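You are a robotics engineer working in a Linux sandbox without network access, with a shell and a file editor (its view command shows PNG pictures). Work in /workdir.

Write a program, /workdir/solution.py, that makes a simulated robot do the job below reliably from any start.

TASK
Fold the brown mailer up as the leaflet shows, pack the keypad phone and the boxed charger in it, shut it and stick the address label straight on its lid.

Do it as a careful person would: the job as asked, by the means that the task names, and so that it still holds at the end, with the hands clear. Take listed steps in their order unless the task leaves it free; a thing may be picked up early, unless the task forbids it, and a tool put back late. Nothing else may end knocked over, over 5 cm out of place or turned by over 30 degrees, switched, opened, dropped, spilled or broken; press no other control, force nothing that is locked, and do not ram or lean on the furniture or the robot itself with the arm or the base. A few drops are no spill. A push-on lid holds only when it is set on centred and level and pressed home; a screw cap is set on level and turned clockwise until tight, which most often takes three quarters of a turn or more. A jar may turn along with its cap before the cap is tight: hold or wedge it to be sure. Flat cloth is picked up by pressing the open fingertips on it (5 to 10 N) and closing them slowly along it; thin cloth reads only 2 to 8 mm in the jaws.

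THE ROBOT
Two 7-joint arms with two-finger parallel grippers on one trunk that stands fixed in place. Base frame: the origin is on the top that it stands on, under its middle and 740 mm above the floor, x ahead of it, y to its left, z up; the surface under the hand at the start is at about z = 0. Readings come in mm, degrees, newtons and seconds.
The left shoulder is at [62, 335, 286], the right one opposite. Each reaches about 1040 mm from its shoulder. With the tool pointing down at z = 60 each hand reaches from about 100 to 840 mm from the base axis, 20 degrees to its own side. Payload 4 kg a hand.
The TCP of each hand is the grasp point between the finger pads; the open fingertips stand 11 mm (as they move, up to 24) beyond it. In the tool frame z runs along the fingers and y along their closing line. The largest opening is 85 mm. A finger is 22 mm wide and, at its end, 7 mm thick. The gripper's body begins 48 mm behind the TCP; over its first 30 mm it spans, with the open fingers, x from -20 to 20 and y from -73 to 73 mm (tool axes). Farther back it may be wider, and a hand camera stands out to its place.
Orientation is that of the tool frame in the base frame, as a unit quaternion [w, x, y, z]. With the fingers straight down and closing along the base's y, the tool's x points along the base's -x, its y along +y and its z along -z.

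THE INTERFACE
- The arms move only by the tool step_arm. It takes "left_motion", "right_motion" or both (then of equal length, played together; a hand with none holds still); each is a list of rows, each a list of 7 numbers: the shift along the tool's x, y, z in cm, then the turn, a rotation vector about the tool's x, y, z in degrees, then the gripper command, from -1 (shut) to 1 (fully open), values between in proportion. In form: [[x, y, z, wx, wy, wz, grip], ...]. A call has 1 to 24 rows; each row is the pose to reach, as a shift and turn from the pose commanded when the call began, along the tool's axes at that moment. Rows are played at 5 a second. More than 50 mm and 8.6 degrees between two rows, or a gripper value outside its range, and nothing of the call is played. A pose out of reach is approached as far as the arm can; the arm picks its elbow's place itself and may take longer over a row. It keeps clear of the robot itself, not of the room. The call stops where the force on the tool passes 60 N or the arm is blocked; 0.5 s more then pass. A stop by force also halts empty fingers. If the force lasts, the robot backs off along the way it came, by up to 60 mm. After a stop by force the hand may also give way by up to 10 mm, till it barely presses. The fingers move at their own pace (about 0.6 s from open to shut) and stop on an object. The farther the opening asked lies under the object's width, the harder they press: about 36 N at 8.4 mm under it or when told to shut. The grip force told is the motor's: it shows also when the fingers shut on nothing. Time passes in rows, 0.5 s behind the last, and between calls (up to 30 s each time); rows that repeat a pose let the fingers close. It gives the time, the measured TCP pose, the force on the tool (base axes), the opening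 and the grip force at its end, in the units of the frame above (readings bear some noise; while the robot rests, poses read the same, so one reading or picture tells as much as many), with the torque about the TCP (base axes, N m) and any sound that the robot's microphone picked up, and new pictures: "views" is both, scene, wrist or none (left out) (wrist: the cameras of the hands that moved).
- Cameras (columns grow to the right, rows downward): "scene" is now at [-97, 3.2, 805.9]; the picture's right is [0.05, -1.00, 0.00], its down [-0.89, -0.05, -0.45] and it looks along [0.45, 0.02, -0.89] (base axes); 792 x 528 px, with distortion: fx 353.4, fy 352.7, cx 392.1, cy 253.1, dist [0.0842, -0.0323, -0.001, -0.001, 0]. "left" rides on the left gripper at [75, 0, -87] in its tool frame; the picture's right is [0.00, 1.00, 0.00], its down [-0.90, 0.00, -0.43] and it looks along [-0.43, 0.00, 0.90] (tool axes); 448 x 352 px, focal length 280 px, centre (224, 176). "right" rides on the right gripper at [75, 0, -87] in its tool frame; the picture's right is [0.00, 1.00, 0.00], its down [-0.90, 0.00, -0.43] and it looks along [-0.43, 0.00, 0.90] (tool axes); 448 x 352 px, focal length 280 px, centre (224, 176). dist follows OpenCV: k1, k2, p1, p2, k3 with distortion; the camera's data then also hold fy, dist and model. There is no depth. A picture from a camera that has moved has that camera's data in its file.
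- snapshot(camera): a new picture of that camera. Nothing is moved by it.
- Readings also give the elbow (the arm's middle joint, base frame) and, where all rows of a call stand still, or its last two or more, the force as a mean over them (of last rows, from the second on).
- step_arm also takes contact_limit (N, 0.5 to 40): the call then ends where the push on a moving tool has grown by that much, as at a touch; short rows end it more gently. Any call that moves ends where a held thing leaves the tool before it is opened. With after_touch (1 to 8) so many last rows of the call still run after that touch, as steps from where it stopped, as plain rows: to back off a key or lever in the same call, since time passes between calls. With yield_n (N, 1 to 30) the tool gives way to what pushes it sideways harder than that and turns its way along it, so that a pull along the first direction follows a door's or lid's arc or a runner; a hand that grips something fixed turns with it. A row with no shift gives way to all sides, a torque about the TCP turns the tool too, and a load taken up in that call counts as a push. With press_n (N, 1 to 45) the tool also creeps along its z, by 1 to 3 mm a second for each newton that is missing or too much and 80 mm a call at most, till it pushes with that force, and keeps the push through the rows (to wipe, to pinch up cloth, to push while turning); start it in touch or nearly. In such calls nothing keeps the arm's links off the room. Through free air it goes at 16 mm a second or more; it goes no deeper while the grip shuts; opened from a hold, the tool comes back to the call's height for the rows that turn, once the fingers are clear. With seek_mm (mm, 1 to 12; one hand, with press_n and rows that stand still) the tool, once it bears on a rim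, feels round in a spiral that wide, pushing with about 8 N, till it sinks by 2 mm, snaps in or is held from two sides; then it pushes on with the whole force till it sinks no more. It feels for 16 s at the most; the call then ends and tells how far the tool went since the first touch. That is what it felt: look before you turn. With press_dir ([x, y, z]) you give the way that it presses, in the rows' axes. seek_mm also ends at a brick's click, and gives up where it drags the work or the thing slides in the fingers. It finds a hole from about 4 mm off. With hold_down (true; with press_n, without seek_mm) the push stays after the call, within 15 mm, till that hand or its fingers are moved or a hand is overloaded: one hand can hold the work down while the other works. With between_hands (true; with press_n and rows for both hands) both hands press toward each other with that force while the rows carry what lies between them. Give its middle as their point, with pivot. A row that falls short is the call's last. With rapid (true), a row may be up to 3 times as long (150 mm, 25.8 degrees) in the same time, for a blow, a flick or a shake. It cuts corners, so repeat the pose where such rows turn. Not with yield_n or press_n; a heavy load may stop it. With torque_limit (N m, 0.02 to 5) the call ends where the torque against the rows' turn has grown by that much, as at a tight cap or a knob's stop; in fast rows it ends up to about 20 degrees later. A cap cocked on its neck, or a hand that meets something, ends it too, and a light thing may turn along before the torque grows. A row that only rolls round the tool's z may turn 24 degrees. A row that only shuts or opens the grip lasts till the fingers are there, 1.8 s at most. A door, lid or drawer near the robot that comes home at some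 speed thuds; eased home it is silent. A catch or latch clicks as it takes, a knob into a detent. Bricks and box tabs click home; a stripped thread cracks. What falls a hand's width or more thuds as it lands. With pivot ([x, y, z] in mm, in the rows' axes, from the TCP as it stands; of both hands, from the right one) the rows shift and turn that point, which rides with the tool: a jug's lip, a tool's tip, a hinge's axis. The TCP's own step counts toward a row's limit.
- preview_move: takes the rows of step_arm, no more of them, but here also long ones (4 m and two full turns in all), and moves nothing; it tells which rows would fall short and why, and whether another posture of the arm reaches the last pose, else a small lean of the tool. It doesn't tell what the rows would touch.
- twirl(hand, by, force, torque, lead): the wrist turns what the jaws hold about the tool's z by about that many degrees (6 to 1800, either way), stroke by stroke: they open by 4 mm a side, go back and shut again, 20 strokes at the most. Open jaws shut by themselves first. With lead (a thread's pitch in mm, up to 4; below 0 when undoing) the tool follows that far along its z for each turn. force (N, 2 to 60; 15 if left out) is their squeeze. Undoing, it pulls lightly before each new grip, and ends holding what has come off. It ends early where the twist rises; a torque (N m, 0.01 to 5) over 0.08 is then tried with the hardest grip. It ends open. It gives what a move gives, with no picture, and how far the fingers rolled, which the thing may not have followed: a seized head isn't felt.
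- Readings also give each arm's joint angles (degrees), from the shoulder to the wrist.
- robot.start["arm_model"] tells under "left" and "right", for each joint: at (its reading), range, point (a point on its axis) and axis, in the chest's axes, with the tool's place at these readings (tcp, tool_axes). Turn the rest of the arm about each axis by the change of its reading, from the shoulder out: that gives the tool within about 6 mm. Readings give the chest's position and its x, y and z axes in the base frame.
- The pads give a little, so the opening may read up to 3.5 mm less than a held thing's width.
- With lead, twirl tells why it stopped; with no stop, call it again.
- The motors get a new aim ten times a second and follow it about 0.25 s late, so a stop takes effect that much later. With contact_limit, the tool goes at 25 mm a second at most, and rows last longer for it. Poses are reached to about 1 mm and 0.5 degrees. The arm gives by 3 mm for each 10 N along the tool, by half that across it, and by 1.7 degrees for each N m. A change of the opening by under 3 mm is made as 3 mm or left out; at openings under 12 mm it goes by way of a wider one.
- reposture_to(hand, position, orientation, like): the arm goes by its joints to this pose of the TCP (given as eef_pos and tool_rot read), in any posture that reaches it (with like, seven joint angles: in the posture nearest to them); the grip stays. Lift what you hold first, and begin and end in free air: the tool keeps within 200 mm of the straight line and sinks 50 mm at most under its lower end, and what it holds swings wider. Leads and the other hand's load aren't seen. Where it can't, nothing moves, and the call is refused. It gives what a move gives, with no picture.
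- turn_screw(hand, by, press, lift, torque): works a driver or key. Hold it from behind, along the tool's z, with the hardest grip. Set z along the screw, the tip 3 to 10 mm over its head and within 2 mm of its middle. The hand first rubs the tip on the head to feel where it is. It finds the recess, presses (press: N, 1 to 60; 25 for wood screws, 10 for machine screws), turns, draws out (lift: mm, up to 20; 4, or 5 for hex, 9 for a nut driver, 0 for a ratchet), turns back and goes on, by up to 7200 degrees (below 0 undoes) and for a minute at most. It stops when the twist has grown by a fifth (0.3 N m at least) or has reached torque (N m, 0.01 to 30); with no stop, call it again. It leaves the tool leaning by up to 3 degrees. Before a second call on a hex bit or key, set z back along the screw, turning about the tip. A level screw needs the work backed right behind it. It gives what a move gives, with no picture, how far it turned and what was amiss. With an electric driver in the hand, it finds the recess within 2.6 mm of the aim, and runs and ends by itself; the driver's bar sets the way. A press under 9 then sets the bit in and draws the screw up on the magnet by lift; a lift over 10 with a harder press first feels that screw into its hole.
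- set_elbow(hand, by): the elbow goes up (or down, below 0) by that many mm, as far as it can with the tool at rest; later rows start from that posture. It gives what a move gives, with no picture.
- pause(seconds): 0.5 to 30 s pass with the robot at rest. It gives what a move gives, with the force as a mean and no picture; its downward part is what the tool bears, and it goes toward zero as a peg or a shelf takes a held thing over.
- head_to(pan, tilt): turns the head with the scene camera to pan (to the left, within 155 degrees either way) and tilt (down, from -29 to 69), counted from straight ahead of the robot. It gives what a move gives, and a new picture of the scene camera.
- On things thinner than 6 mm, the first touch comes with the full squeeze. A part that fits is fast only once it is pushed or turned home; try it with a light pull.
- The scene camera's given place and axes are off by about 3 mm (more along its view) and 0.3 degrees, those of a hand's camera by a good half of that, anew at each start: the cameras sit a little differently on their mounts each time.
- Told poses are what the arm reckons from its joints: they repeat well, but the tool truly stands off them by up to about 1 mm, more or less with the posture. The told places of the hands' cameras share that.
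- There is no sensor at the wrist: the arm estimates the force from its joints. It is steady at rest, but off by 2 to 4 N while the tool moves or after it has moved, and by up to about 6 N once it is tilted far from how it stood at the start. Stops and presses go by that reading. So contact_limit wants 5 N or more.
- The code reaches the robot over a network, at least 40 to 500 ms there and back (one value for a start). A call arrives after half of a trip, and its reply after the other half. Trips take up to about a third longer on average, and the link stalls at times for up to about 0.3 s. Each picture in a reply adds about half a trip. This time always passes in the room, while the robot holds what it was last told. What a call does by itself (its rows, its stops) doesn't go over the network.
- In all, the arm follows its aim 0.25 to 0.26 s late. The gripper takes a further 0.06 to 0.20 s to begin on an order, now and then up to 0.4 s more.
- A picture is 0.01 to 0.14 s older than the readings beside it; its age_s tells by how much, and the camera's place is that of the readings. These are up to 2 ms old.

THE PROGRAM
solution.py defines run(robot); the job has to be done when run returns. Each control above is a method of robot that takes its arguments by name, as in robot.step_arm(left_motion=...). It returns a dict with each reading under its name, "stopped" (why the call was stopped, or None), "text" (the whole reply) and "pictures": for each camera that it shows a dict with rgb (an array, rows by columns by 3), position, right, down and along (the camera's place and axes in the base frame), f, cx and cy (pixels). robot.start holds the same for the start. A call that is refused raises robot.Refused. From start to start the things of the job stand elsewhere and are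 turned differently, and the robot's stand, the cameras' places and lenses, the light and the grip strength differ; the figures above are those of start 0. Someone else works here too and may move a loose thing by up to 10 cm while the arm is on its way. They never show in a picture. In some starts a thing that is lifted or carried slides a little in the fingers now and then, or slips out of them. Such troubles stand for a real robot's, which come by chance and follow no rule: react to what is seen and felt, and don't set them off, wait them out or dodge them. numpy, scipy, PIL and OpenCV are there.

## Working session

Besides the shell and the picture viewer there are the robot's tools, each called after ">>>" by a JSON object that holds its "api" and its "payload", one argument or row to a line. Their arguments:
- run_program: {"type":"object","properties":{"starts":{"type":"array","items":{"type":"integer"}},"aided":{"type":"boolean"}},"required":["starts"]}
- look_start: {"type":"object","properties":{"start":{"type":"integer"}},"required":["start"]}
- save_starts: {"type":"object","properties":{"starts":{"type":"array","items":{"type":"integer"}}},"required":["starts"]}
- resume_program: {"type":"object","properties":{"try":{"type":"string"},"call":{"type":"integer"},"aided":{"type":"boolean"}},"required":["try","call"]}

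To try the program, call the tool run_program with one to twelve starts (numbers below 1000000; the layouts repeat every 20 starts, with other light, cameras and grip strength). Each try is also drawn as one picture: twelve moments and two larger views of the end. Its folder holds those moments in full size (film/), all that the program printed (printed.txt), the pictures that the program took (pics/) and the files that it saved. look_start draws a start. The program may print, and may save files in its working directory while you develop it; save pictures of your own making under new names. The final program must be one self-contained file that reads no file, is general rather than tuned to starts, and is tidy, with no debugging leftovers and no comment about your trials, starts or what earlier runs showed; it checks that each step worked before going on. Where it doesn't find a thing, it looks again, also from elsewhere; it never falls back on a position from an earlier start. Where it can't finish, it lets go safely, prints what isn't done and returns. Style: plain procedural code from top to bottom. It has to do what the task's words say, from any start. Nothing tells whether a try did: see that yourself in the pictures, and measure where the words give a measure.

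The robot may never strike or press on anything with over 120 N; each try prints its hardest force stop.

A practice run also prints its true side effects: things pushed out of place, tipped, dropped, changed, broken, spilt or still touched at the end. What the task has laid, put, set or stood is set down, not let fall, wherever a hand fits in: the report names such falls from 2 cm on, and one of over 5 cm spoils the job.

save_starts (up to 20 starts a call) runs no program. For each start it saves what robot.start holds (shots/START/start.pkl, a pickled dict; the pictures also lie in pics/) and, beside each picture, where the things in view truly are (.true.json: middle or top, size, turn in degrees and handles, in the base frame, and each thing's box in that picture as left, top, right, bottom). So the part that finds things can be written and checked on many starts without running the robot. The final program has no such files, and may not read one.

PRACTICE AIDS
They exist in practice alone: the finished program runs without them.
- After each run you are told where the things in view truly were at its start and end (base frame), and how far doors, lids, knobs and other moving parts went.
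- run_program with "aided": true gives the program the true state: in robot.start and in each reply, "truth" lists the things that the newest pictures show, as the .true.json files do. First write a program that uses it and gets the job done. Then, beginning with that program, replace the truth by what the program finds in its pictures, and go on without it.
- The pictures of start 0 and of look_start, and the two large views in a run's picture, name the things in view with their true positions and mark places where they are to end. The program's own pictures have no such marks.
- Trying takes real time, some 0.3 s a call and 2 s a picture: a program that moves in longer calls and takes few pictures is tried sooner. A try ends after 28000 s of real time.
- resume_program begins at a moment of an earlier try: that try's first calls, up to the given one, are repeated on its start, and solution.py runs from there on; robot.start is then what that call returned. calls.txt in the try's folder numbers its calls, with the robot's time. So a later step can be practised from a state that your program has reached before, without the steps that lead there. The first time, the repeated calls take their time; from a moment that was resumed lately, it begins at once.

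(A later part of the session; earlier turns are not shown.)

>>> {"api": "run_program", "payload": {
  "starts": [0,2,3,5,6,7,12,16,17,18],
  "aided": true
}}

```text
start 0: the program crashed; ended at 19 s after 7 calls; force stops 1, the hardest at 68 N; side effects: none; picture: runs/048_start0/film.png
truly, at the start (base frame, mm): brown mailer middle [214.0, 145.0, 2.0], turned -125.0 degrees; keypad phone middle [553.0, 226.0, 8.0], turned -118.0 degrees; brown mailer inside top [218.0, 143.0, 3.0], turned -125.0 degrees; boxed charger middle [470.0, 371.0, 12.0], turned -157.0 degrees; address label middle [132.0, -198.0, 75.0], turned -117.0 degrees; brown mailer lid middle [352.0, 47.0, 2.0], turned to -0.0 degrees (shut 90.0, open 0.0); brown mailer tuck flap middle [418.0, 0.0, 2.0], turned to -0.0 degrees (shut 90.0, open 0.0); brown mailer right lid wing middle [289.0, -43.0, 2.0], turned to 0.0 degrees (shut 90.0, open 0.0); brown mailer back wall middle [284.0, 95.0, 2.0], turned to -0.0 degrees (shut 90.0, open 0.0); brown mailer left lid wing middle [417.0, 136.0, 2.0], turned to 0.0 degrees (shut 90.0, open 0.0); brown mailer left inner wall middle [330.0, 307.0, 2.0], turned to 0.0 degrees (shut 90.0, open 0.0); brown mailer right back ear middle [214.0, -1.0, 2.0], turned to 0.0 degrees (shut 90.0, open 0.0); brown mailer left back ear middle [352.0, 193.0, 2.0], turned to 0.0 degrees (shut 90.0, open 0.0); brown mailer left wall top middle [310.0, 279.0, 2.0], turned to 0.0 degrees (shut 90.0, open 0.0); brown mailer left outer wall middle [290.0, 251.0, 2.0], turned to -0.0 degrees (shut 90.0, open 0.0); brown mailer right outer wall middle [139.0, 39.0, 2.0], turned to -0.0 degrees (shut 90.0, open 0.0)
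truly, at the end (base frame, mm): brown mailer middle [214.0, 145.0, 2.0], turned -125.0 degrees; keypad phone middle [553.0, 226.0, 8.0], turned -118.0 degrees; brown mailer inside top [218.0, 143.0, 3.0], turned -125.0 degrees; boxed charger middle [470.0, 371.0, 12.0], turned -157.0 degrees; address label middle [132.0, -198.0, 75.0], turned -117.0 degrees; brown mailer left inner wall middle [330.0, 307.0, 2.0], turned to 0.0 degrees (shut 90.0, open 0.0); brown mailer left wall top middle [310.0, 279.0, 2.0], turned to 0.0 degrees (shut 90.0, open 0.0); brown mailer left outer wall middle [290.0, 251.0, 2.0], turned to -0.0 degrees (shut 90.0, open 0.0); brown mailer left front ear middle [215.0, 291.0, 2.0], turned to -0.0 degrees (shut 90.0, open 0.0); label feeder middle [165.0, -215.0, 38.0], turned -117.0 degrees; brown mailer left back ear middle [352.0, 193.0, 2.0], turned to 0.0 degrees (shut 90.0, open 0.0); brown mailer left lid wing middle [417.0, 136.0, 2.0], turned to 0.0 degrees (shut 90.0, open 0.0); brown mailer front wall middle [145.0, 194.0, 2.0], turned to 0.0 degrees (shut 90.0, open 0.0); brown mailer back wall middle [284.0, 95.0, 2.0], turned to -0.0 degrees (shut 90.0, open 0.0); brown mailer right lid wing middle [289.0, -43.0, 2.0], turned to 0.0 degrees (shut 90.0, open 0.0); brown mailer lid middle [352.0, 47.0, 2.0], turned to -0.0 degrees (shut 90.0, open 0.0)
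truly, parts that move: brown mailer lid turns from 90 (shut) to 0 (open) degrees: -0 at the start, -0 to -0 on the way, -0 at the end; brown mailer tuck flap turns from 90 (shut) to 0 (open) degrees: -0 at the start, -0 to -0 on the way, -0 at the end; brown mailer right lid wing turns from 90 (shut) to 0 (open) degrees: 0 at the start, 0 to 0 on the way, 0 at the end; brown mailer back wall turns from 90 (shut) to 0 (open) degrees: -0 at the start, -0 to -0 on the way, -0 at the end; brown mailer left lid wing turns from 90 (shut) to 0 (open) degrees: 0 at the start, 0 to 0 on the way, 0 at the end; brown mailer left inner wall turns from 90 (shut) to 0 (open) degrees: 0 at the start, 0 to 0 on the way, 0 at the end; brown mailer right back ear turns from 90 (shut) to 0 (open) degrees: 0 at the start, 0 to 0 on the way, 0 at the end; brown mailer left back ear turns from 90 (shut) to 0 (open) degrees: 0 at the start, 0 to 0 on the way, 0 at the end
Traceback (most recent call last):
  File "solution.py", line 1199, in run
    fly({'left':[(vec(300,430,290),tool(20),0)],'right':[(vec(330,-420,290),tool(-20),0)]}); look('scene','left','right')
    ~~~^^^^^^^^^^^^^^^^^^^^^^^^^^^^^^^^^^^^^^^^^^^^^^^^^^^^^^^^^^^^^^^^^^^^^^^^^^^^^^^^^^^^
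  File "solution.py", line 241, in fly
    move(ways, mm=75, degrees=12, rapid=True)
    ~~~~^^^^^^^^^^^^^^^^^^^^^^^^^^^^^^^^^^^^^
  File "solution.py", line 236, in move
    raise Trouble(reply["stopped"] or "a pose was out of reach")
<run_path>.Trouble: stopped in row 3 (right hand): the force on the tool passed its limit at 68 N (the readings are from after the stop); the commanded pose is now the measured one

start 2: the program ran to its end; ended at 23 s after 10 calls; force stops 0; side effects: none; picture: runs/048_start2/film.png
truly, at the start (base frame, mm): brown mailer middle [334.0, 13.0, 2.0], turned -115.0 degrees; keypad phone middle [135.0, 207.0, 8.0], turned -126.0 degrees; brown mailer inside top [337.0, 11.0, 3.0], turned -115.0 degrees; boxed charger middle [273.0, 341.0, 12.0], turned 20.0 degrees; address label middle [438.0, -312.0, 75.0], turned -63.0 degrees; leaflet middle [613.0, 396.0, 133.0], turned -93.0 degrees; brown mailer lid middle [488.0, -57.0, 2.0], turned to -0.0 degrees (shut 90.0, open 0.0); brown mailer back wall middle [411.0, -22.0, 2.0], turned to -0.0 degrees (shut 90.0, open 0.0); brown mailer right lid wing middle [442.0, -158.0, 2.0], turned to 0.0 degrees (shut 90.0, open 0.0); brown mailer left inner wall middle [416.0, 194.0, 2.0], turned to 0.0 degrees (shut 90.0, open 0.0); brown mailer right back ear middle [361.0, -130.0, 2.0], turned to 0.0 degrees (shut 90.0, open 0.0); brown mailer tuck flap middle [561.0, -91.0, 2.0], turned to -0.0 degrees (shut 90.0, open 0.0); brown mailer left wall top middle [402.0, 163.0, 2.0], turned to 0.0 degrees (shut 90.0, open 0.0); brown mailer left lid wing middle [534.0, 43.0, 2.0], turned to 0.0 degrees (shut 90.0, open 0.0); label feeder middle [471.0, -295.0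, 38.0], turned -63.0 degrees; brown mailer left outer wall middle [388.0, 131.0, 2.0], turned to -0.0 degrees (shut 90.0, open 0.0)
truly, at the end (base frame, mm): brown mailer middle [334.0, 13.0, 2.0], turned -115.0 degrees; keypad phone middle [135.0, 207.0, 8.0], turned -126.0 degrees; brown mailer inside top [337.0, 11.0, 3.0], turned -115.0 degrees; boxed charger middle [273.0, 341.0, 12.0], turned 20.0 degrees; address label middle [438.0, -312.0, 75.0], turned -63.0 degrees; label feeder middle [471.0, -295.0, 38.0], turned -63.0 degrees; leaflet middle [613.0, 396.0, 133.0], turned -93.0 degrees; wide plug middle [376.0, -652.0, 4.0], turned -90.0 degrees; white lead middle [283.0, -672.0, 2.0]; brown mailer left inner wall middle [416.0, 194.0, 2.0], turned to 0.0 degrees (shut 90.0, open 0.0); brown mailer right inner wall middle [251.0, -168.0, 2.0], turned to 0.0 degrees (shut 90.0, open 0.0); brown mailer left front ear middle [306.0, 156.0, 2.0], turned to -0.0 degrees (shut 90.0, open 0.0); narrow plug middle [376.0, -692.0, 4.0], turned -90.0 degrees; brown mailer left wall top middle [402.0, 163.0, 2.0], turned to 0.0 degrees (shut 90.0, open 0.0); brown mailer right lid wing middle [442.0, -158.0, 2.0], turned to 0.0 degrees (shut 90.0, open 0.0); brown mailer right wall top middle [265.0, -137.0, 2.0], turned to 0.0 degrees (shut 90.0, open 0.0)
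truly, parts that move: brown mailer lid turns from 90 (shut) to 0 (open) degrees: -0 at the start, -0 to -0 on the way, -0 at the end; brown mailer back wall turns from 90 (shut) to 0 (open) degrees: -0 at the start, -0 to -0 on the way, -0 at the end; brown mailer right lid wing turns from 90 (shut) to 0 (open) degrees: 0 at the start, 0 to 0 on the way, 0 at the end; brown mailer left inner wall turns from 90 (shut) to 0 (open) degrees: 0 at the start, 0 to 0 on the way, 0 at the end; brown mailer right back ear turns from 90 (shut) to 0 (open) degrees: 0 at the start, 0 to 0 on the way, 0 at the end; brown mailer tuck flap turns from 90 (shut) to 0 (open) degrees: -0 at the start, -0 to -0 on the way, -0 at the end; brown mailer left wall top turns from 90 (shut) to 0 (open) degrees: 0 at the start, 0 to 0 on the way, 0 at the end; brown mailer left lid wing turns from 90 (shut) to 0 (open) degrees: 0 at the start, 0 to 0 on the way, 0 at the end

start 3: the program ran to its end; ended at 23 s after 10 calls; force stops 0; side effects: none; picture: runs/048_start3/film.png
truly, at the start (base frame, mm): brown mailer middle [355.0, -53.0, 2.0], turned -69.0 degrees; keypad phone middle [299.0, 298.0, 8.0], turned -37.0 degrees; brown mailer inside top [359.0, -52.0, 3.0], turned -69.0 degrees; boxed charger middle [102.0, 131.0, 12.0], turned -97.0 degrees; address label middle [252.0, -378.0, 75.0], turned -67.0 degrees; brown mailer left lid wing middle [473.0, 111.0, 2.0], turned to 0.0 degrees (shut 90.0, open 0.0); brown mailer left back ear middle [391.0, 88.0, 2.0], turned to 0.0 degrees (shut 90.0, open 0.0); brown mailer right inner wall middle [427.0, -239.0, 2.0], turned to 0.0 degrees (shut 90.0, open 0.0); brown mailer lid middle [513.0, 8.0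, 2.0], turned to -0.0 degrees (shut 90.0, open 0.0); brown mailer back wall middle [435.0, -22.0, 2.0], turned to -0.0 degrees (shut 90.0, open 0.0); brown mailer right wall top middle [415.0, -207.0, 2.0], turned to 0.0 degrees (shut 90.0, open 0.0); brown mailer left outer wall middle [308.0, 68.0, 2.0], turned to -0.0 degrees (shut 90.0, open 0.0); brown mailer left wall top middle [296.0, 101.0, 2.0], turned to 0.0 degrees (shut 90.0, open 0.0); brown mailer right back ear middle [477.0, -133.0, 2.0], turned to 0.0 degrees (shut 90.0, open 0.0); brown mailer left inner wall middle [283.0, 133.0, 2.0], turned to 0.0 degrees (shut 90.0, open 0.0); brown mailer tuck flap middle [588.0, 37.0, 2.0], turned to -0.0 degrees (shut 90.0, open 0.0)
truly, at the end (base frame, mm): brown mailer middle [355.0, -53.0, 2.0], turned -69.0 degrees; keypad phone middle [299.0, 298.0, 8.0], turned -37.0 degrees; brown mailer inside top [359.0, -52.0, 3.0], turned -69.0 degrees; boxed charger middle [102.0, 131.0, 12.0], turned -97.0 degrees; address label middle [252.0, -378.0, 75.0], turned -67.0 degrees; label feeder middle [286.0, -363.0, 38.0], turned -67.0 degrees; brown mailer right inner wall middle [427.0, -239.0, 2.0], turned to 0.0 degrees (shut 90.0, open 0.0); leaflet middle [596.0, 358.0, 133.0], turned -89.0 degrees; brown mailer right front ear middle [320.0, -194.0, 2.0], turned to -0.0 degrees (shut 90.0, open 0.0); brown mailer right wall top middle [415.0, -207.0, 2.0], turned to 0.0 degrees (shut 90.0, open 0.0); brown mailer right outer wall middle [402.0, -174.0, 2.0], turned to -0.0 degrees (shut 90.0, open 0.0); wide plug middle [326.0, -702.0, 4.0], turned -90.0 degrees; brown mailer left inner wall middle [283.0, 133.0, 2.0], turned to 0.0 degrees (shut 90.0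, open 0.0); loan phone middle [509.0, -738.0, 68.0], turned -90.0 degrees; white lead middle [233.0, -722.0, 2.0]; brown mailer right back ear middle [477.0, -133.0, 2.0], turned to 0.0 degrees (shut 90.0, open 0.0)
truly, parts that move: brown mailer left lid wing turns from 90 (shut) to 0 (open) degrees: 0 at the start, 0 to 0 on the way, 0 at the end; brown mailer left back ear turns from 90 (shut) to 0 (open) degrees: 0 at the start, 0 to 0 on the way, 0 at the end; brown mailer right inner wall turns from 90 (shut) to 0 (open) degrees: 0 at the start, 0 to 0 on the way, 0 at the end; brown mailer lid turns from 90 (shut) to 0 (open) degrees: -0 at the start, -0 to -0 on the way, -0 at the end; brown mailer back wall turns from 90 (shut) to 0 (open) degrees: -0 at the start, -0 to -0 on the way, -0 at the end; brown mailer right wall top turns from 90 (shut) to 0 (open) degrees: 0 at the start, 0 to 0 on the way, 0 at the end; brown mailer left outer wall turns from 90 (shut) to 0 (open) degrees: -0 at the start, -0 to -0 on the way, -0 at the end; brown mailer left wall top turns from 90 (shut) to 0 (open) degrees: 0 at the start, 0 to 0 on the way, 0 at the end

start 5: the program ran to its end; ended at 21 s after 10 calls; force stops 0; side effects: none; picture: runs/048_start5/film.png
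truly, at the start (base frame, mm): brown mailer middle [344.0, 218.0, 2.0], turned -84.0 degrees; keypad phone middle [167.0, 581.0, 8.0], turned 146.0 degrees; brown mailer inside top [348.0, 219.0, 3.0], turned -84.0 degrees; boxed charger middle [375.0, 647.0, 12.0], turned -42.0 degrees; address label middle [240.0, -131.0, 75.0], turned -54.0 degrees; brown mailer right wall top middle [362.0, 55.0, 2.0], turned to 0.0 degrees (shut 90.0, open 0.0); brown mailer right inner wall middle [365.0, 20.0, 2.0], turned to 0.0 degrees (shut 90.0, open 0.0); brown mailer right outer wall middle [358.0, 89.0, 2.0], turned to -0.0 degrees (shut 90.0, open 0.0); brown mailer right back ear middle [440.0, 109.0, 2.0], turned to 0.0 degrees (shut 90.0, open 0.0); label feeder middle [270.0, -109.0, 38.0], turned -54.0 degrees; brown mailer right front ear middle [273.0, 91.0, 2.0], turned to -0.0 degrees (shut 90.0, open 0.0); brown mailer right lid wing middle [525.0, 127.0, 2.0], turned to 0.0 degrees (shut 90.0, open 0.0); brown mailer back wall middle [429.0, 228.0, 2.0], turned to -0.0 degrees (shut 90.0, open 0.0); brown mailer left inner wall middle [323.0, 416.0, 2.0], turned to 0.0 degrees (shut 90.0, open 0.0); brown mailer front wall middle [259.0, 209.0, 2.0], turned to 0.0 degrees (shut 90.0, open 0.0); brown mailer lid middle [513.0, 237.0, 2.0], turned to -0.0 degrees (shut 90.0, open 0.0)
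truly, at the end (base frame, mm): brown mailer middle [344.0, 218.0, 2.0], turned -84.0 degrees; keypad phone middle [167.0, 581.0, 8.0], turned 146.0 degrees; brown mailer inside top [348.0, 219.0, 3.0], turned -84.0 degrees; boxed charger middle [375.0, 647.0, 12.0], turned -42.0 degrees; address label middle [240.0, -131.0, 75.0], turned -54.0 degrees; brown mailer left inner wall middle [323.0, 416.0, 2.0], turned to 0.0 degrees (shut 90.0, open 0.0); wide plug middle [376.0, -452.0, 4.0], turned -90.0 degrees; brown mailer left wall top middle [326.0, 382.0, 2.0], turned to 0.0 degrees (shut 90.0, open 0.0); white lead middle [283.0, -473.0, 2.0]; narrow plug middle [376.0, -492.0, 4.0], turned -90.0 degrees; brown mailer left outer wall middle [330.0, 348.0, 2.0], turned to -0.0 degrees (shut 90.0, open 0.0); brown mailer left front ear middle [248.0, 328.0, 2.0], turned to -0.0 degrees (shut 90.0, open 0.0); brown mailer left back ear middle [415.0, 345.0, 2.0], turned to 0.0 degrees (shut 90.0, open 0.0); loan phone middle [559.0, -488.0, 68.0], turned -90.0 degrees; loan phone middle [559.0, -556.0, 68.0], turned -90.0 degrees; brown mailer left lid wing middle [501.0, 346.0, 2.0], turned to 0.0 degrees (shut 90.0, open 0.0)
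truly, parts that move: brown mailer right wall top turns from 90 (shut) to 0 (open) degrees: 0 at the start, 0 to 0 on the way, 0 at the end; brown mailer right inner wall turns from 90 (shut) to 0 (open) degrees: 0 at the start, 0 to 0 on the way, 0 at the end; brown mailer right outer wall turns from 90 (shut) to 0 (open) degrees: -0 at the start, -0 to -0 on the way, -0 at the end; brown mailer right back ear turns from 90 (shut) to 0 (open) degrees: 0 at the start, 0 to 0 on the way, 0 at the end; brown mailer right front ear turns from 90 (shut) to 0 (open) degrees: -0 at the start, -0 to -0 on the way, -0 at the end; brown mailer right lid wing turns from 90 (shut) to 0 (open) degrees: 0 at the start, 0 to 0 on the way, 0 at the end; brown mailer back wall turns from 90 (shut) to 0 (open) degrees: -0 at the start, -0 to -0 on the way, -0 at the end; brown mailer left inner wall turns from 90 (shut) to 0 (open) degrees: 0 at the start, 0 to 0 on the way, 0 at the end

start 6: the program crashed; ended at 22 s after 7 calls; force stops 0; side effects: none; picture: runs/048_start6/film.png
truly, at the start (base frame, mm): brown mailer middle [347.0, -177.0, 2.0], turned -128.0 degrees; keypad phone middle [174.0, 26.0, 8.0], turned 175.0 degrees; brown mailer inside top [351.0, -180.0, 3.0], turned -128.0 degrees; boxed charger middle [369.0, 63.0, 12.0], turned -30.0 degrees; address label middle [191.0, -515.0, 75.0], turned -89.0 degrees; brown mailer left inner wall middle [471.0, -21.0, 2.0], turned to 0.0 degrees (shut 90.0, open 0.0); brown mailer right lid wing middle [412.0, -369.0, 2.0], turned to 0.0 degrees (shut 90.0, open 0.0); brown mailer left wall top middle [450.0, -48.0, 2.0], turned to 0.0 degrees (shut 90.0, open 0.0); brown mailer left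 back ear middle [487.0, -137.0, 2.0], turned to 0.0 degrees (shut 90.0, open 0.0); brown mailer right back ear middle [339.0, -323.0, 2.0], turned to 0.0 degrees (shut 90.0, open 0.0); brown mailer left outer wall middle [428.0, -76.0, 2.0], turned to -0.0 degrees (shut 90.0, open 0.0); label feeder middle [228.0, -515.0, 38.0], turned -89.0 degrees; leaflet middle [624.0, 198.0, 133.0], turned -94.0 degrees; brown mailer left lid wing middle [549.0, -197.0, 2.0], turned to 0.0 degrees (shut 90.0, open 0.0); brown mailer lid middle [480.0, -283.0, 2.0], turned to -0.0 degrees (shut 90.0, open 0.0); brown mailer right wall top middle [245.0, -306.0, 2.0], turned to 0.0 degrees (shut 90.0, open 0.0)
truly, at the end (base frame, mm): brown mailer middle [347.0, -177.0, 2.0], turned -128.0 degrees; keypad phone middle [174.0, 26.0, 8.0], turned 175.0 degrees; brown mailer inside top [351.0, -180.0, 3.0], turned -128.0 degrees; boxed charger middle [369.0, 63.0, 12.0], turned -30.0 degrees; address label middle [191.0, -515.0, 75.0], turned -89.0 degrees; label feeder middle [228.0, -515.0, 38.0], turned -89.0 degrees; brown mailer right lid wing middle [412.0, -369.0, 2.0], turned to 0.0 degrees (shut 90.0, open 0.0); brown mailer right back ear middle [339.0, -323.0, 2.0], turned to 0.0 degrees (shut 90.0, open 0.0); brown mailer right inner wall middle [224.0, -333.0, 2.0], turned to 0.0 degrees (shut 90.0, open 0.0); brown mailer right wall top middle [245.0, -306.0, 2.0], turned to 0.0 degrees (shut 90.0, open 0.0); brown mailer right outer wall middle [267.0, -279.0, 2.0], turned to -0.0 degrees (shut 90.0, open 0.0); brown mailer lid middle [480.0, -283.0, 2.0], turned to -0.0 degrees (shut 90.0, open 0.0); brown mailer back wall middle [415.0, -231.0, 2.0], turned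 to -0.0 degrees (shut 90.0, open 0.0); brown mailer tuck flap middle [543.0, -333.0, 2.0], turned to -0.0 degrees (shut 90.0, open 0.0); brown mailer right front ear middle [208.0, -218.0, 2.0], turned to -0.0 degrees (shut 90.0, open 0.0); leaflet middle [624.0, 198.0, 133.0], turned -94.0 degrees
truly, parts that move: brown mailer left inner wall turns from 90 (shut) to 0 (open) degrees: 0 at the start, 0 to 0 on the way, 0 at the end; brown mailer right lid wing turns from 90 (shut) to 0 (open) degrees: 0 at the start, 0 to 0 on the way, 0 at the end; brown mailer left wall top turns from 90 (shut) to 0 (open) degrees: 0 at the start, 0 to 0 on the way, 0 at the end; brown mailer left back ear turns from 90 (shut) to 0 (open) degrees: 0 at the start, 0 to 0 on the way, 0 at the end; brown mailer right back ear turns from 90 (shut) to 0 (open) degrees: 0 at the start, 0 to 0 on the way, 0 at the end; brown mailer left outer wall turns from 90 (shut) to 0 (open) degrees: -0 at the start, -0 to -0 on the way, -0 at the end; brown mailer left lid wing turns from 90 (shut) to 0 (open) degrees: 0 at the start, 0 to 0 on the way, 0 at the end; brown mailer lid turns from 90 (shut) to 0 (open) degrees: -0 at the start, -0 to -0 on the way, -0 at the end
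Traceback (most recent call last):
  File "solution.py", line 1199, in run
    fly({'left':[(vec(300,430,290),tool(20),0)],'right':[(vec(330,-420,290),tool(-20),0)]}); look('scene','left','right')
    ~~~^^^^^^^^^^^^^^^^^^^^^^^^^^^^^^^^^^^^^^^^^^^^^^^^^^^^^^^^^^^^^^^^^^^^^^^^^^^^^^^^^^^^
  File "solution.py", line 241, in fly
    move(ways, mm=75, degrees=12, rapid=True)
    ~~~~^^^^^^^^^^^^^^^^^^^^^^^^^^^^^^^^^^^^^
  File "solution.py", line 236, in move
    raise Trouble(reply["stopped"] or "a pose was out of reach")
<run_path>.Trouble: stopped in row 3 (left hand): the arm was blocked (hand on something outside); the commanded pose is now the measured one

start 7: the program crashed; ended at 18 s after 7 calls; force stops 1, the hardest at 67 N; side effects: none; picture: runs/048_start7/film.png
truly, at the start (base frame, mm): brown mailer middle [287.0, 155.0, 2.0], turned 9.0 degrees; keypad phone middle [501.0, 317.0, 8.0], turned 97.0 degrees; brown mailer inside top [286.0, 159.0, 3.0], turned 9.0 degrees; boxed charger middle [543.0, 492.0, 12.0], turned 147.0 degrees; address label middle [158.0, -158.0, 75.0], turned -157.0 degrees; brown mailer right front ear middle [417.0, 90.0, 2.0], turned to -0.0 degrees (shut 90.0, open 0.0); brown mailer front wall middle [300.0, 70.0, 2.0], turned to 0.0 degrees (shut 90.0, open 0.0); brown mailer right lid wing middle [370.0, 339.0, 2.0], turned to 0.0 degrees (shut 90.0, open 0.0); brown mailer right outer wall middle [415.0, 175.0, 2.0], turned to -0.0 degrees (shut 90.0, open 0.0); brown mailer right wall top middle [450.0, 180.0, 2.0], turned to 0.0 degrees (shut 90.0, open 0.0); brown mailer right inner wall middle [484.0, 186.0, 2.0], turned to 0.0 degrees (shut 90.0, open 0.0); brown mailer left front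 ear middle [183.0, 53.0, 2.0], turned to -0.0 degrees (shut 90.0, open 0.0); brown mailer tuck flap middle [248.0, 401.0, 2.0], turned to -0.0 degrees (shut 90.0, open 0.0); brown mailer right back ear middle [391.0, 256.0, 2.0], turned to 0.0 degrees (shut 90.0, open 0.0); brown mailer back wall middle [274.0, 239.0, 2.0], turned to -0.0 degrees (shut 90.0, open 0.0); brown mailer left outer wall middle [159.0, 134.0, 2.0], turned to -0.0 degrees (shut 90.0, open 0.0)
truly, at the end (base frame, mm): brown mailer middle [287.0, 155.0, 2.0], turned 9.0 degrees; keypad phone middle [501.0, 317.0, 8.0], turned 97.0 degrees; brown mailer inside top [286.0, 159.0, 3.0], turned 9.0 degrees; boxed charger middle [543.0, 492.0, 12.0], turned 147.0 degrees; address label middle [158.0, -158.0, 75.0], turned -157.0 degrees; brown mailer right lid wing middle [370.0, 339.0, 2.0], turned to 0.0 degrees (shut 90.0, open 0.0); brown mailer lid middle [261.0, 322.0, 2.0], turned to -0.0 degrees (shut 90.0, open 0.0); brown mailer tuck flap middle [248.0, 401.0, 2.0], turned to -0.0 degrees (shut 90.0, open 0.0); brown mailer right back ear middle [391.0, 256.0, 2.0], turned to 0.0 degrees (shut 90.0, open 0.0); brown mailer back wall middle [274.0, 239.0, 2.0], turned to -0.0 degrees (shut 90.0, open 0.0); label feeder middle [173.0, -192.0, 38.0], turned -157.0 degrees; brown mailer left lid wing middle [152.0, 305.0, 2.0], turned to 0.0 degrees (shut 90.0, open 0.0); brown mailer right outer wall middle [415.0, 175.0, 2.0], turned to -0.0 degrees (shut 90.0, open 0.0); brown mailer left back ear middle [157.0, 219.0, 2.0], turned to 0.0 degrees (shut 90.0, open 0.0); brown mailer right wall top middle [450.0, 180.0, 2.0], turned to 0.0 degrees (shut 90.0, open 0.0); brown mailer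 right inner wall middle [484.0, 186.0, 2.0], turned to 0.0 degrees (shut 90.0, open 0.0)
truly, parts that move: brown mailer right front ear turns from 90 (shut) to 0 (open) degrees: -0 at the start, -0 to -0 on the way, -0 at the end; brown mailer front wall turns from 90 (shut) to 0 (open) degrees: 0 at the start, 0 to 0 on the way, 0 at the end; brown mailer right lid wing turns from 90 (shut) to 0 (open) degrees: 0 at the start, 0 to 0 on the way, 0 at the end; brown mailer right outer wall turns from 90 (shut) to 0 (open) degrees: -0 at the start, -0 to -0 on the way, -0 at the end; brown mailer right wall top turns from 90 (shut) to 0 (open) degrees: 0 at the start, 0 to 0 on the way, 0 at the end; brown mailer right inner wall turns from 90 (shut) to 0 (open) degrees: 0 at the start, 0 to 0 on the way, 0 at the end; brown mailer left front ear turns from 90 (shut) to 0 (open) degrees: -0 at the start, -0 to -0 on the way, -0 at the end; brown mailer tuck flap turns from 90 (shut) to 0 (open) degrees: -0 at the start, -0 to -0 on the way, -0 at the end
Traceback (most recent call last):
  File "solution.py", line 1199, in run
    fly({'left':[(vec(300,430,290),tool(20),0)],'right':[(vec(330,-420,290),tool(-20),0)]}); look('scene','left','right')
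    ~~~^^^^^^^^^^^^^^^^^^^^^^^^^^^^^^^^^^^^^^^^^^^^^^^^^^^^^^^^^^^^^^^^^^^^^^^^^^^^^^^^^^^^
  File "solution.py", line 241, in fly
    move(ways, mm=75, degrees=12, rapid=True)
    ~~~~^^^^^^^^^^^^^^^^^^^^^^^^^^^^^^^^^^^^^
  File "solution.py", line 236, in move
    raise Trouble(reply["stopped"] or "a pose was out of reach")
<run_path>.Trouble: stopped in row 3 (right hand): the force on the tool passed its limit at 67 N (the readings are from after the stop); the commanded pose is now the measured one

start 12: the program ran to its end; ended at 21 s after 10 calls; force stops 0; side effects: none; picture: runs/048_start12/film.png
truly, at the start (base frame, mm): brown mailer middle [241.0, 40.0, 2.0], turned -173.0 degrees; keypad phone middle [362.0, 196.0, 8.0], turned 0.0 degrees; brown mailer inside top [241.0, 36.0, 3.0], turned -173.0 degrees; boxed charger middle [270.0, 282.0, 12.0], turned -172.0 degrees; address label middle [435.0, -404.0, 75.0], turned -99.0 degrees; brown mailer left lid wing middle [371.0, -114.0, 2.0], turned to 0.0 degrees (shut 90.0, open 0.0); brown mailer left back ear middle [369.0, -28.0, 2.0], turned to 0.0 degrees (shut 90.0, open 0.0); brown mailer left inner wall middle [438.0, 65.0, 2.0], turned to 0.0 degrees (shut 90.0, open 0.0); brown mailer left wall top middle [404.0, 61.0, 2.0], turned to 0.0 degrees (shut 90.0, open 0.0); brown mailer left outer wall middle [370.0, 57.0, 2.0], turned to -0.0 degrees (shut 90.0, open 0.0); brown mailer lid middle [262.0, -128.0, 2.0], turned to -0.0 degrees (shut 90.0, open 0.0); brown mailer tuck flap middle [272.0, -207.0, 2.0], turned to -0.0 degrees (shut 90.0, open 0.0); brown mailer back wall middle [252.0, -45.0, 2.0], turned to -0.0 degrees (shut 90.0, open 0.0); brown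 mailer left front ear middle [348.0, 139.0, 2.0], turned to -0.0 degrees (shut 90.0, open 0.0); leaflet middle [645.0, 304.0, 133.0], turned -91.0 degrees; label feeder middle [472.0, -409.0, 38.0], turned -99.0 degrees
truly, at the end (base frame, mm): brown mailer middle [241.0, 40.0, 2.0], turned -173.0 degrees; keypad phone middle [362.0, 196.0, 8.0], turned 0.0 degrees; brown mailer inside top [241.0, 36.0, 3.0], turned -173.0 degrees; boxed charger middle [270.0, 282.0, 12.0], turned -172.0 degrees; address label middle [435.0, -404.0, 75.0], turned -99.0 degrees; label feeder middle [472.0, -409.0, 38.0], turned -99.0 degrees; brown mailer tuck flap middle [272.0, -207.0, 2.0], turned to -0.0 degrees (shut 90.0, open 0.0); brown mailer left front ear middle [348.0, 139.0, 2.0], turned to -0.0 degrees (shut 90.0, open 0.0); leaflet middle [645.0, 304.0, 133.0], turned -91.0 degrees; brown mailer lid middle [262.0, -128.0, 2.0], turned to -0.0 degrees (shut 90.0, open 0.0); brown mailer left lid wing middle [371.0, -114.0, 2.0], turned to 0.0 degrees (shut 90.0, open 0.0); brown mailer front wall middle [230.0, 125.0, 2.0], turned to 0.0 degrees (shut 90.0, open 0.0); brown mailer right lid wing middle [153.0, -142.0, 2.0], turned to 0.0 degrees (shut 90.0, open 0.0); wide plug middle [376.0, -752.0, 4.0], turned -90.0 degrees
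truly, parts that move: brown mailer left lid wing turns from 90 (shut) to 0 (open) degrees: 0 at the start, 0 to 0 on the way, 0 at the end; brown mailer left back ear turns from 90 (shut) to 0 (open) degrees: 0 at the start, 0 to 0 on the way, 0 at the end; brown mailer left inner wall turns from 90 (shut) to 0 (open) degrees: 0 at the start, 0 to 0 on the way, 0 at the end; brown mailer left wall top turns from 90 (shut) to 0 (open) degrees: 0 at the start, 0 to 0 on the way, 0 at the end; brown mailer left outer wall turns from 90 (shut) to 0 (open) degrees: -0 at the start, -0 to -0 on the way, -0 at the end; brown mailer lid turns from 90 (shut) to 0 (open) degrees: -0 at the start, -0 to -0 on the way, -0 at the end; brown mailer tuck flap turns from 90 (shut) to 0 (open) degrees: -0 at the start, -0 to -0 on the way, -0 at the end; brown mailer back wall turns from 90 (shut) to 0 (open) degrees: -0 at the start, -0 to -0 on the way, -0 at the end

start 16: the program ran to its end; ended at 24 s after 10 calls; force stops 0; side effects: none; picture: runs/048_start16/film.png
truly, at the start (base frame, mm): brown mailer middle [400.0, 33.0, 2.0], turned -102.0 degrees; keypad phone middle [161.0, 197.0, 8.0], turned -154.0 degrees; brown mailer inside top [404.0, 32.0, 3.0], turned -102.0 degrees; boxed charger middle [180.0, 412.0, 12.0], turned -1.0 degrees; address label middle [179.0, -230.0, 75.0], turned -118.0 degrees; leaflet middle [639.0, 406.0, 133.0], turned -89.0 degrees; brown mailer right back ear middle [457.0, -101.0, 2.0], turned to 0.0 degrees (shut 90.0, open 0.0); brown mailer right outer wall middle [372.0, -94.0, 2.0], turned to -0.0 degrees (shut 90.0, open 0.0); brown mailer right lid wing middle [542.0, -111.0, 2.0], turned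 to 0.0 degrees (shut 90.0, open 0.0); brown mailer right wall top middle [365.0, -128.0, 2.0], turned to 0.0 degrees (shut 90.0, open 0.0); brown mailer back wall middle [484.0, 15.0, 2.0], turned to -0.0 degrees (shut 90.0, open 0.0); brown mailer right inner wall middle [358.0, -162.0, 2.0], turned to 0.0 degrees (shut 90.0, open 0.0); brown mailer lid middle [566.0, -3.0, 2.0], turned to -0.0 degrees (shut 90.0, open 0.0); brown mailer right front ear middle [293.0, -65.0, 2.0], turned to -0.0 degrees (shut 90.0, open 0.0); brown mailer front wall middle [317.0, 51.0, 2.0], turned to 0.0 degrees (shut 90.0, open 0.0); brown mailer tuck flap middle [644.0, -21.0, 2.0], turned to -0.0 degrees (shut 90.0, open 0.0)
truly, at the end (base frame, mm): brown mailer middle [400.0, 33.0, 2.0], turned -102.0 degrees; keypad phone middle [161.0, 197.0, 8.0], turned -154.0 degrees; brown mailer inside top [404.0, 32.0, 3.0], turned -102.0 degrees; boxed charger middle [180.0, 412.0, 12.0], turned -1.0 degrees; address label middle [179.0, -230.0, 75.0], turned -118.0 degrees; label feeder middle [212.0, -248.0, 38.0], turned -118.0 degrees; wide plug middle [376.0, -652.0, 4.0], turned -90.0 degrees; brown mailer left inner wall middle [443.0, 227.0, 2.0], turned to 0.0 degrees (shut 90.0, open 0.0); white lead middle [283.0, -673.0, 2.0]; brown mailer right inner wall middle [358.0, -162.0, 2.0], turned to 0.0 degrees (shut 90.0, open 0.0); leaflet middle [639.0, 406.0, 133.0], turned -89.0 degrees; brown mailer left front ear middle [343.0, 167.0, 2.0], turned to -0.0 degrees (shut 90.0, open 0.0); brown mailer left wall top middle [435.0, 194.0, 2.0], turned to 0.0 degrees (shut 90.0, open 0.0); narrow plug middle [376.0, -692.0, 4.0], turned -90.0 degrees; brown mailer right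 wall top middle [365.0, -128.0, 2.0], turned to 0.0 degrees (shut 90.0, open 0.0); brown mailer left outer wall middle [428.0, 160.0, 2.0], turned to -0.0 degrees (shut 90.0, open 0.0)
truly, parts that move: brown mailer right back ear turns from 90 (shut) to 0 (open) degrees: 0 at the start, 0 to 0 on the way, 0 at the end; brown mailer right outer wall turns from 90 (shut) to 0 (open) degrees: -0 at the start, -0 to -0 on the way, -0 at the end; brown mailer right lid wing turns from 90 (shut) to 0 (open) degrees: 0 at the start, 0 to 0 on the way, 0 at the end; brown mailer right wall top turns from 90 (shut) to 0 (open) degrees: 0 at the start, 0 to 0 on the way, 0 at the end; brown mailer back wall turns from 90 (shut) to 0 (open) degrees: -0 at the start, -0 to -0 on the way, -0 at the end; brown mailer right inner wall turns from 90 (shut) to 0 (open) degrees: 0 at the start, 0 to 0 on the way, 0 at the end; brown mailer lid turns from 90 (shut) to 0 (open) degrees: -0 at the start, -0 to -0 on the way, -0 at the end; brown mailer right front ear turns from 90 (shut) to 0 (open) degrees: -0 at the start, -0 to -0 on the way, -0 at the end

start 17: the program crashed; ended at 20 s after 7 calls; force stops 1, the hardest at 60 N; side effects: none; picture: runs/048_start17/film.png
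truly, at the start (base frame, mm): brown mailer middle [397.0, -177.0, 2.0], turned -111.0 degrees; keypad phone middle [154.0, 209.0, 8.0], turned 18.0 degrees; brown mailer inside top [401.0, -178.0, 3.0], turned -111.0 degrees; boxed charger middle [118.0, -7.0, 12.0], turned 63.0 degrees; address label middle [352.0, -510.0, 75.0], turned -68.0 degrees; label feeder middle [386.0, -497.0, 38.0], turned -68.0 degrees; brown mailer left front ear middle [361.0, -36.0, 2.0], turned to -0.0 degrees (shut 90.0, open 0.0); brown mailer left wall top middle [457.0, -23.0, 2.0], turned to 0.0 degrees (shut 90.0, open 0.0); brown mailer left outer wall middle [444.0, -56.0, 2.0], turned to -0.0 degrees (shut 90.0, open 0.0); brown mailer left inner wall middle [469.0, 9.0, 2.0], turned to 0.0 degrees (shut 90.0, open 0.0); brown mailer front wall middle [318.0, -146.0, 2.0], turned to 0.0 degrees (shut 90.0, open 0.0); brown mailer left back ear middle [518.0, -96.0, 2.0], turned to 0.0 degrees (shut 90.0, open 0.0); brown mailer right inner wall middle [325.0, -362.0, 2.0], turned to 0.0 degrees (shut 90.0, open 0.0); brown mailer right back ear middle [433.0, -318.0, 2.0], turned to 0.0 degrees (shut 90.0, open 0.0); brown mailer right lid wing middle [515.0, -341.0, 2.0], turned to 0.0 degrees (shut 90.0, open 0.0); brown mailer right wall top middle [337.0, -330.0, 2.0], turned to 0.0 degrees (shut 90.0, open 0.0)
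truly, at the end (base frame, mm): brown mailer middle [397.0, -177.0, 2.0], turned -111.0 degrees; keypad phone middle [154.0, 209.0, 8.0], turned 18.0 degrees; brown mailer inside top [401.0, -178.0, 3.0], turned -111.0 degrees; boxed charger middle [118.0, -7.0, 12.0], turned 63.0 degrees; address label middle [352.0, -510.0, 75.0], turned -68.0 degrees; label feeder middle [386.0, -497.0, 38.0], turned -68.0 degrees; brown mailer right inner wall middle [325.0, -362.0, 2.0], turned to 0.0 degrees (shut 90.0, open 0.0); brown mailer right wall top middle [337.0, -330.0, 2.0], turned to 0.0 degrees (shut 90.0, open 0.0); brown mailer right outer wall middle [350.0, -298.0, 2.0], turned to -0.0 degrees (shut 90.0, open 0.0); brown mailer right back ear middle [433.0, -318.0, 2.0], turned to 0.0 degrees (shut 90.0, open 0.0); brown mailer right front ear middle [276.0, -257.0, 2.0], turned to -0.0 degrees (shut 90.0, open 0.0); brown mailer right lid wing middle [515.0, -341.0, 2.0], turned to 0.0 degrees (shut 90.0, open 0.0); brown mailer back wall middle [477.0, -208.0, 2.0], turned to -0.0 degrees (shut 90.0, open 0.0); brown mailer front wall middle [318.0, -146.0, 2.0], turned to 0.0 degrees (shut 90.0, open 0.0); brown mailer lid middle [555.0, -238.0, 2.0], turned to -0.0 degrees (shut 90.0, open 0.0); leaflet middle [607.0, 208.0, 133.0], turned -86.0 degrees
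truly, parts that move: brown mailer left front ear turns from 90 (shut) to 0 (open) degrees: -0 at the start, -0 to -0 on the way, -0 at the end; brown mailer left wall top turns from 90 (shut) to 0 (open) degrees: 0 at the start, 0 to 0 on the way, 0 at the end; brown mailer left outer wall turns from 90 (shut) to 0 (open) degrees: -0 at the start, -0 to -0 on the way, -0 at the end; brown mailer left inner wall turns from 90 (shut) to 0 (open) degrees: 0 at the start, 0 to 0 on the way, 0 at the end; brown mailer front wall turns from 90 (shut) to 0 (open) degrees: 0 at the start, 0 to 0 on the way, 0 at the end; brown mailer left back ear turns from 90 (shut) to 0 (open) degrees: 0 at the start, 0 to 0 on the way, 0 at the end; brown mailer right inner wall turns from 90 (shut) to 0 (open) degrees: 0 at the start, 0 to 0 on the way, 0 at the end; brown mailer right back ear turns from 90 (shut) to 0 (open) degrees: 0 at the start, 0 to 0 on the way, 0 at the end
Traceback (most recent call last):
  File "solution.py", line 1199, in run
    fly({'left':[(vec(300,430,290),tool(20),0)],'right':[(vec(330,-420,290),tool(-20),0)]}); look('scene','left','right')
    ~~~^^^^^^^^^^^^^^^^^^^^^^^^^^^^^^^^^^^^^^^^^^^^^^^^^^^^^^^^^^^^^^^^^^^^^^^^^^^^^^^^^^^^
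  File "solution.py", line 241, in fly
    move(ways, mm=75, degrees=12, rapid=True)
    ~~~~^^^^^^^^^^^^^^^^^^^^^^^^^^^^^^^^^^^^^
  File "solution.py", line 236, in move
    raise Trouble(reply["stopped"] or "a pose was out of reach")
<run_path>.Trouble: stopped in row 3 (left hand): the force on the tool passed its limit at 60 N (the readings are from after the stop); the commanded pose is now the measured one

start 18: the program ran to its end; ended at 25 s after 10 calls; force stops 0; side effects: none; picture: runs/048_start18/film.png
truly, at the start (base frame, mm): brown mailer middle [441.0, -66.0, 2.0], turned 104.0 degrees; keypad phone middle [205.0, 146.0, 8.0], turned 143.0 degrees; brown mailer inside top [437.0, -67.0, 3.0], turned 104.0 degrees; boxed charger middle [422.0, 321.0, 12.0], turned 157.0 degrees; address label middle [240.0, -404.0, 75.0], turned -70.0 degrees; leaflet middle [642.0, 308.0, 133.0], turned -91.0 degrees; brown mailer right inner wall middle [394.0, 128.0, 2.0], turned to 0.0 degrees (shut 90.0, open 0.0); brown mailer right front ear middle [495.0, 69.0, 2.0], turned to -0.0 degrees (shut 90.0, open 0.0); brown mailer right wall top middle [402.0, 94.0, 2.0], turned to 0.0 degrees (shut 90.0, open 0.0); brown mailer right outer wall middle [410.0, 60.0, 2.0], turned to -0.0 degrees (shut 90.0, open 0.0); brown mailer left outer wall middle [472.0, -192.0, 2.0], turned to -0.0 degrees (shut 90.0, open 0.0); brown mailer left back ear middle [387.0, -201.0, 2.0], turned to 0.0 degrees (shut 90.0, open 0.0); brown mailer left wall top middle [480.0, -226.0, 2.0], turned to 0.0 degrees (shut 90.0, open 0.0); brown mailer left inner wall middle [488.0, -259.0, 2.0], turned to 0.0 degrees (shut 90.0, open 0.0); brown mailer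 back wall middle [358.0, -86.0, 2.0], turned to -0.0 degrees (shut 90.0, open 0.0); brown mailer left front ear middle [551.0, -161.0, 2.0], turned to -0.0 degrees (shut 90.0, open 0.0)
truly, at the end (base frame, mm): brown mailer middle [441.0, -66.0, 2.0], turned 104.0 degrees; keypad phone middle [205.0, 146.0, 8.0], turned 143.0 degrees; brown mailer inside top [437.0, -67.0, 3.0], turned 104.0 degrees; boxed charger middle [422.0, 321.0, 12.0], turned 157.0 degrees; address label middle [240.0, -404.0, 75.0], turned -70.0 degrees; label feeder middle [275.0, -391.0, 38.0], turned -70.0 degrees; brown mailer left lid wing middle [302.0, -213.0, 2.0], turned to 0.0 degrees (shut 90.0, open 0.0); brown mailer left inner wall middle [488.0, -259.0, 2.0], turned to 0.0 degrees (shut 90.0, open 0.0); brown mailer left back ear middle [387.0, -201.0, 2.0], turned to 0.0 degrees (shut 90.0, open 0.0); brown mailer left wall top middle [480.0, -226.0, 2.0], turned to 0.0 degrees (shut 90.0, open 0.0); brown mailer left outer wall middle [472.0, -192.0, 2.0], turned to -0.0 degrees (shut 90.0, open 0.0); leaflet middle [642.0, 308.0, 133.0], turned -91.0 degrees; brown mailer right inner wall middle [394.0, 128.0, 2.0], turned to 0.0 degrees (shut 90.0, open 0.0); brown mailer lid middle [276.0, -106.0, 2.0], turned to -0.0 degrees (shut 90.0, open 0.0); brown mailer tuck flap middle [198.0, -125.0, 2.0], turned to -0.0 degrees (shut 90.0, open 0.0); wide plug middle [376.0, -752.0, 4.0], turned -90.0 degrees
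truly, parts that move: brown mailer right inner wall turns from 90 (shut) to 0 (open) degrees: 0 at the start, 0 to 0 on the way, 0 at the end; brown mailer right front ear turns from 90 (shut) to 0 (open) degrees: -0 at the start, -0 to -0 on the way, -0 at the end; brown mailer right wall top turns from 90 (shut) to 0 (open) degrees: 0 at the start, 0 to 0 on the way, 0 at the end; brown mailer right outer wall turns from 90 (shut) to 0 (open) degrees: -0 at the start, -0 to -0 on the way, -0 at the end; brown mailer left outer wall turns from 90 (shut) to 0 (open) degrees: -0 at the start, -0 to -0 on the way, -0 at the end; brown mailer left back ear turns from 90 (shut) to 0 (open) degrees: 0 at the start, 0 to 0 on the way, 0 at the end; brown mailer left wall top turns from 90 (shut) to 0 (open) degrees: 0 at the start, 0 to 0 on the way, 0 at the end; brown mailer left inner wall turns from 90 (shut) to 0 (open) degrees: 0 at the start, 0 to 0 on the way, 0 at the end
```

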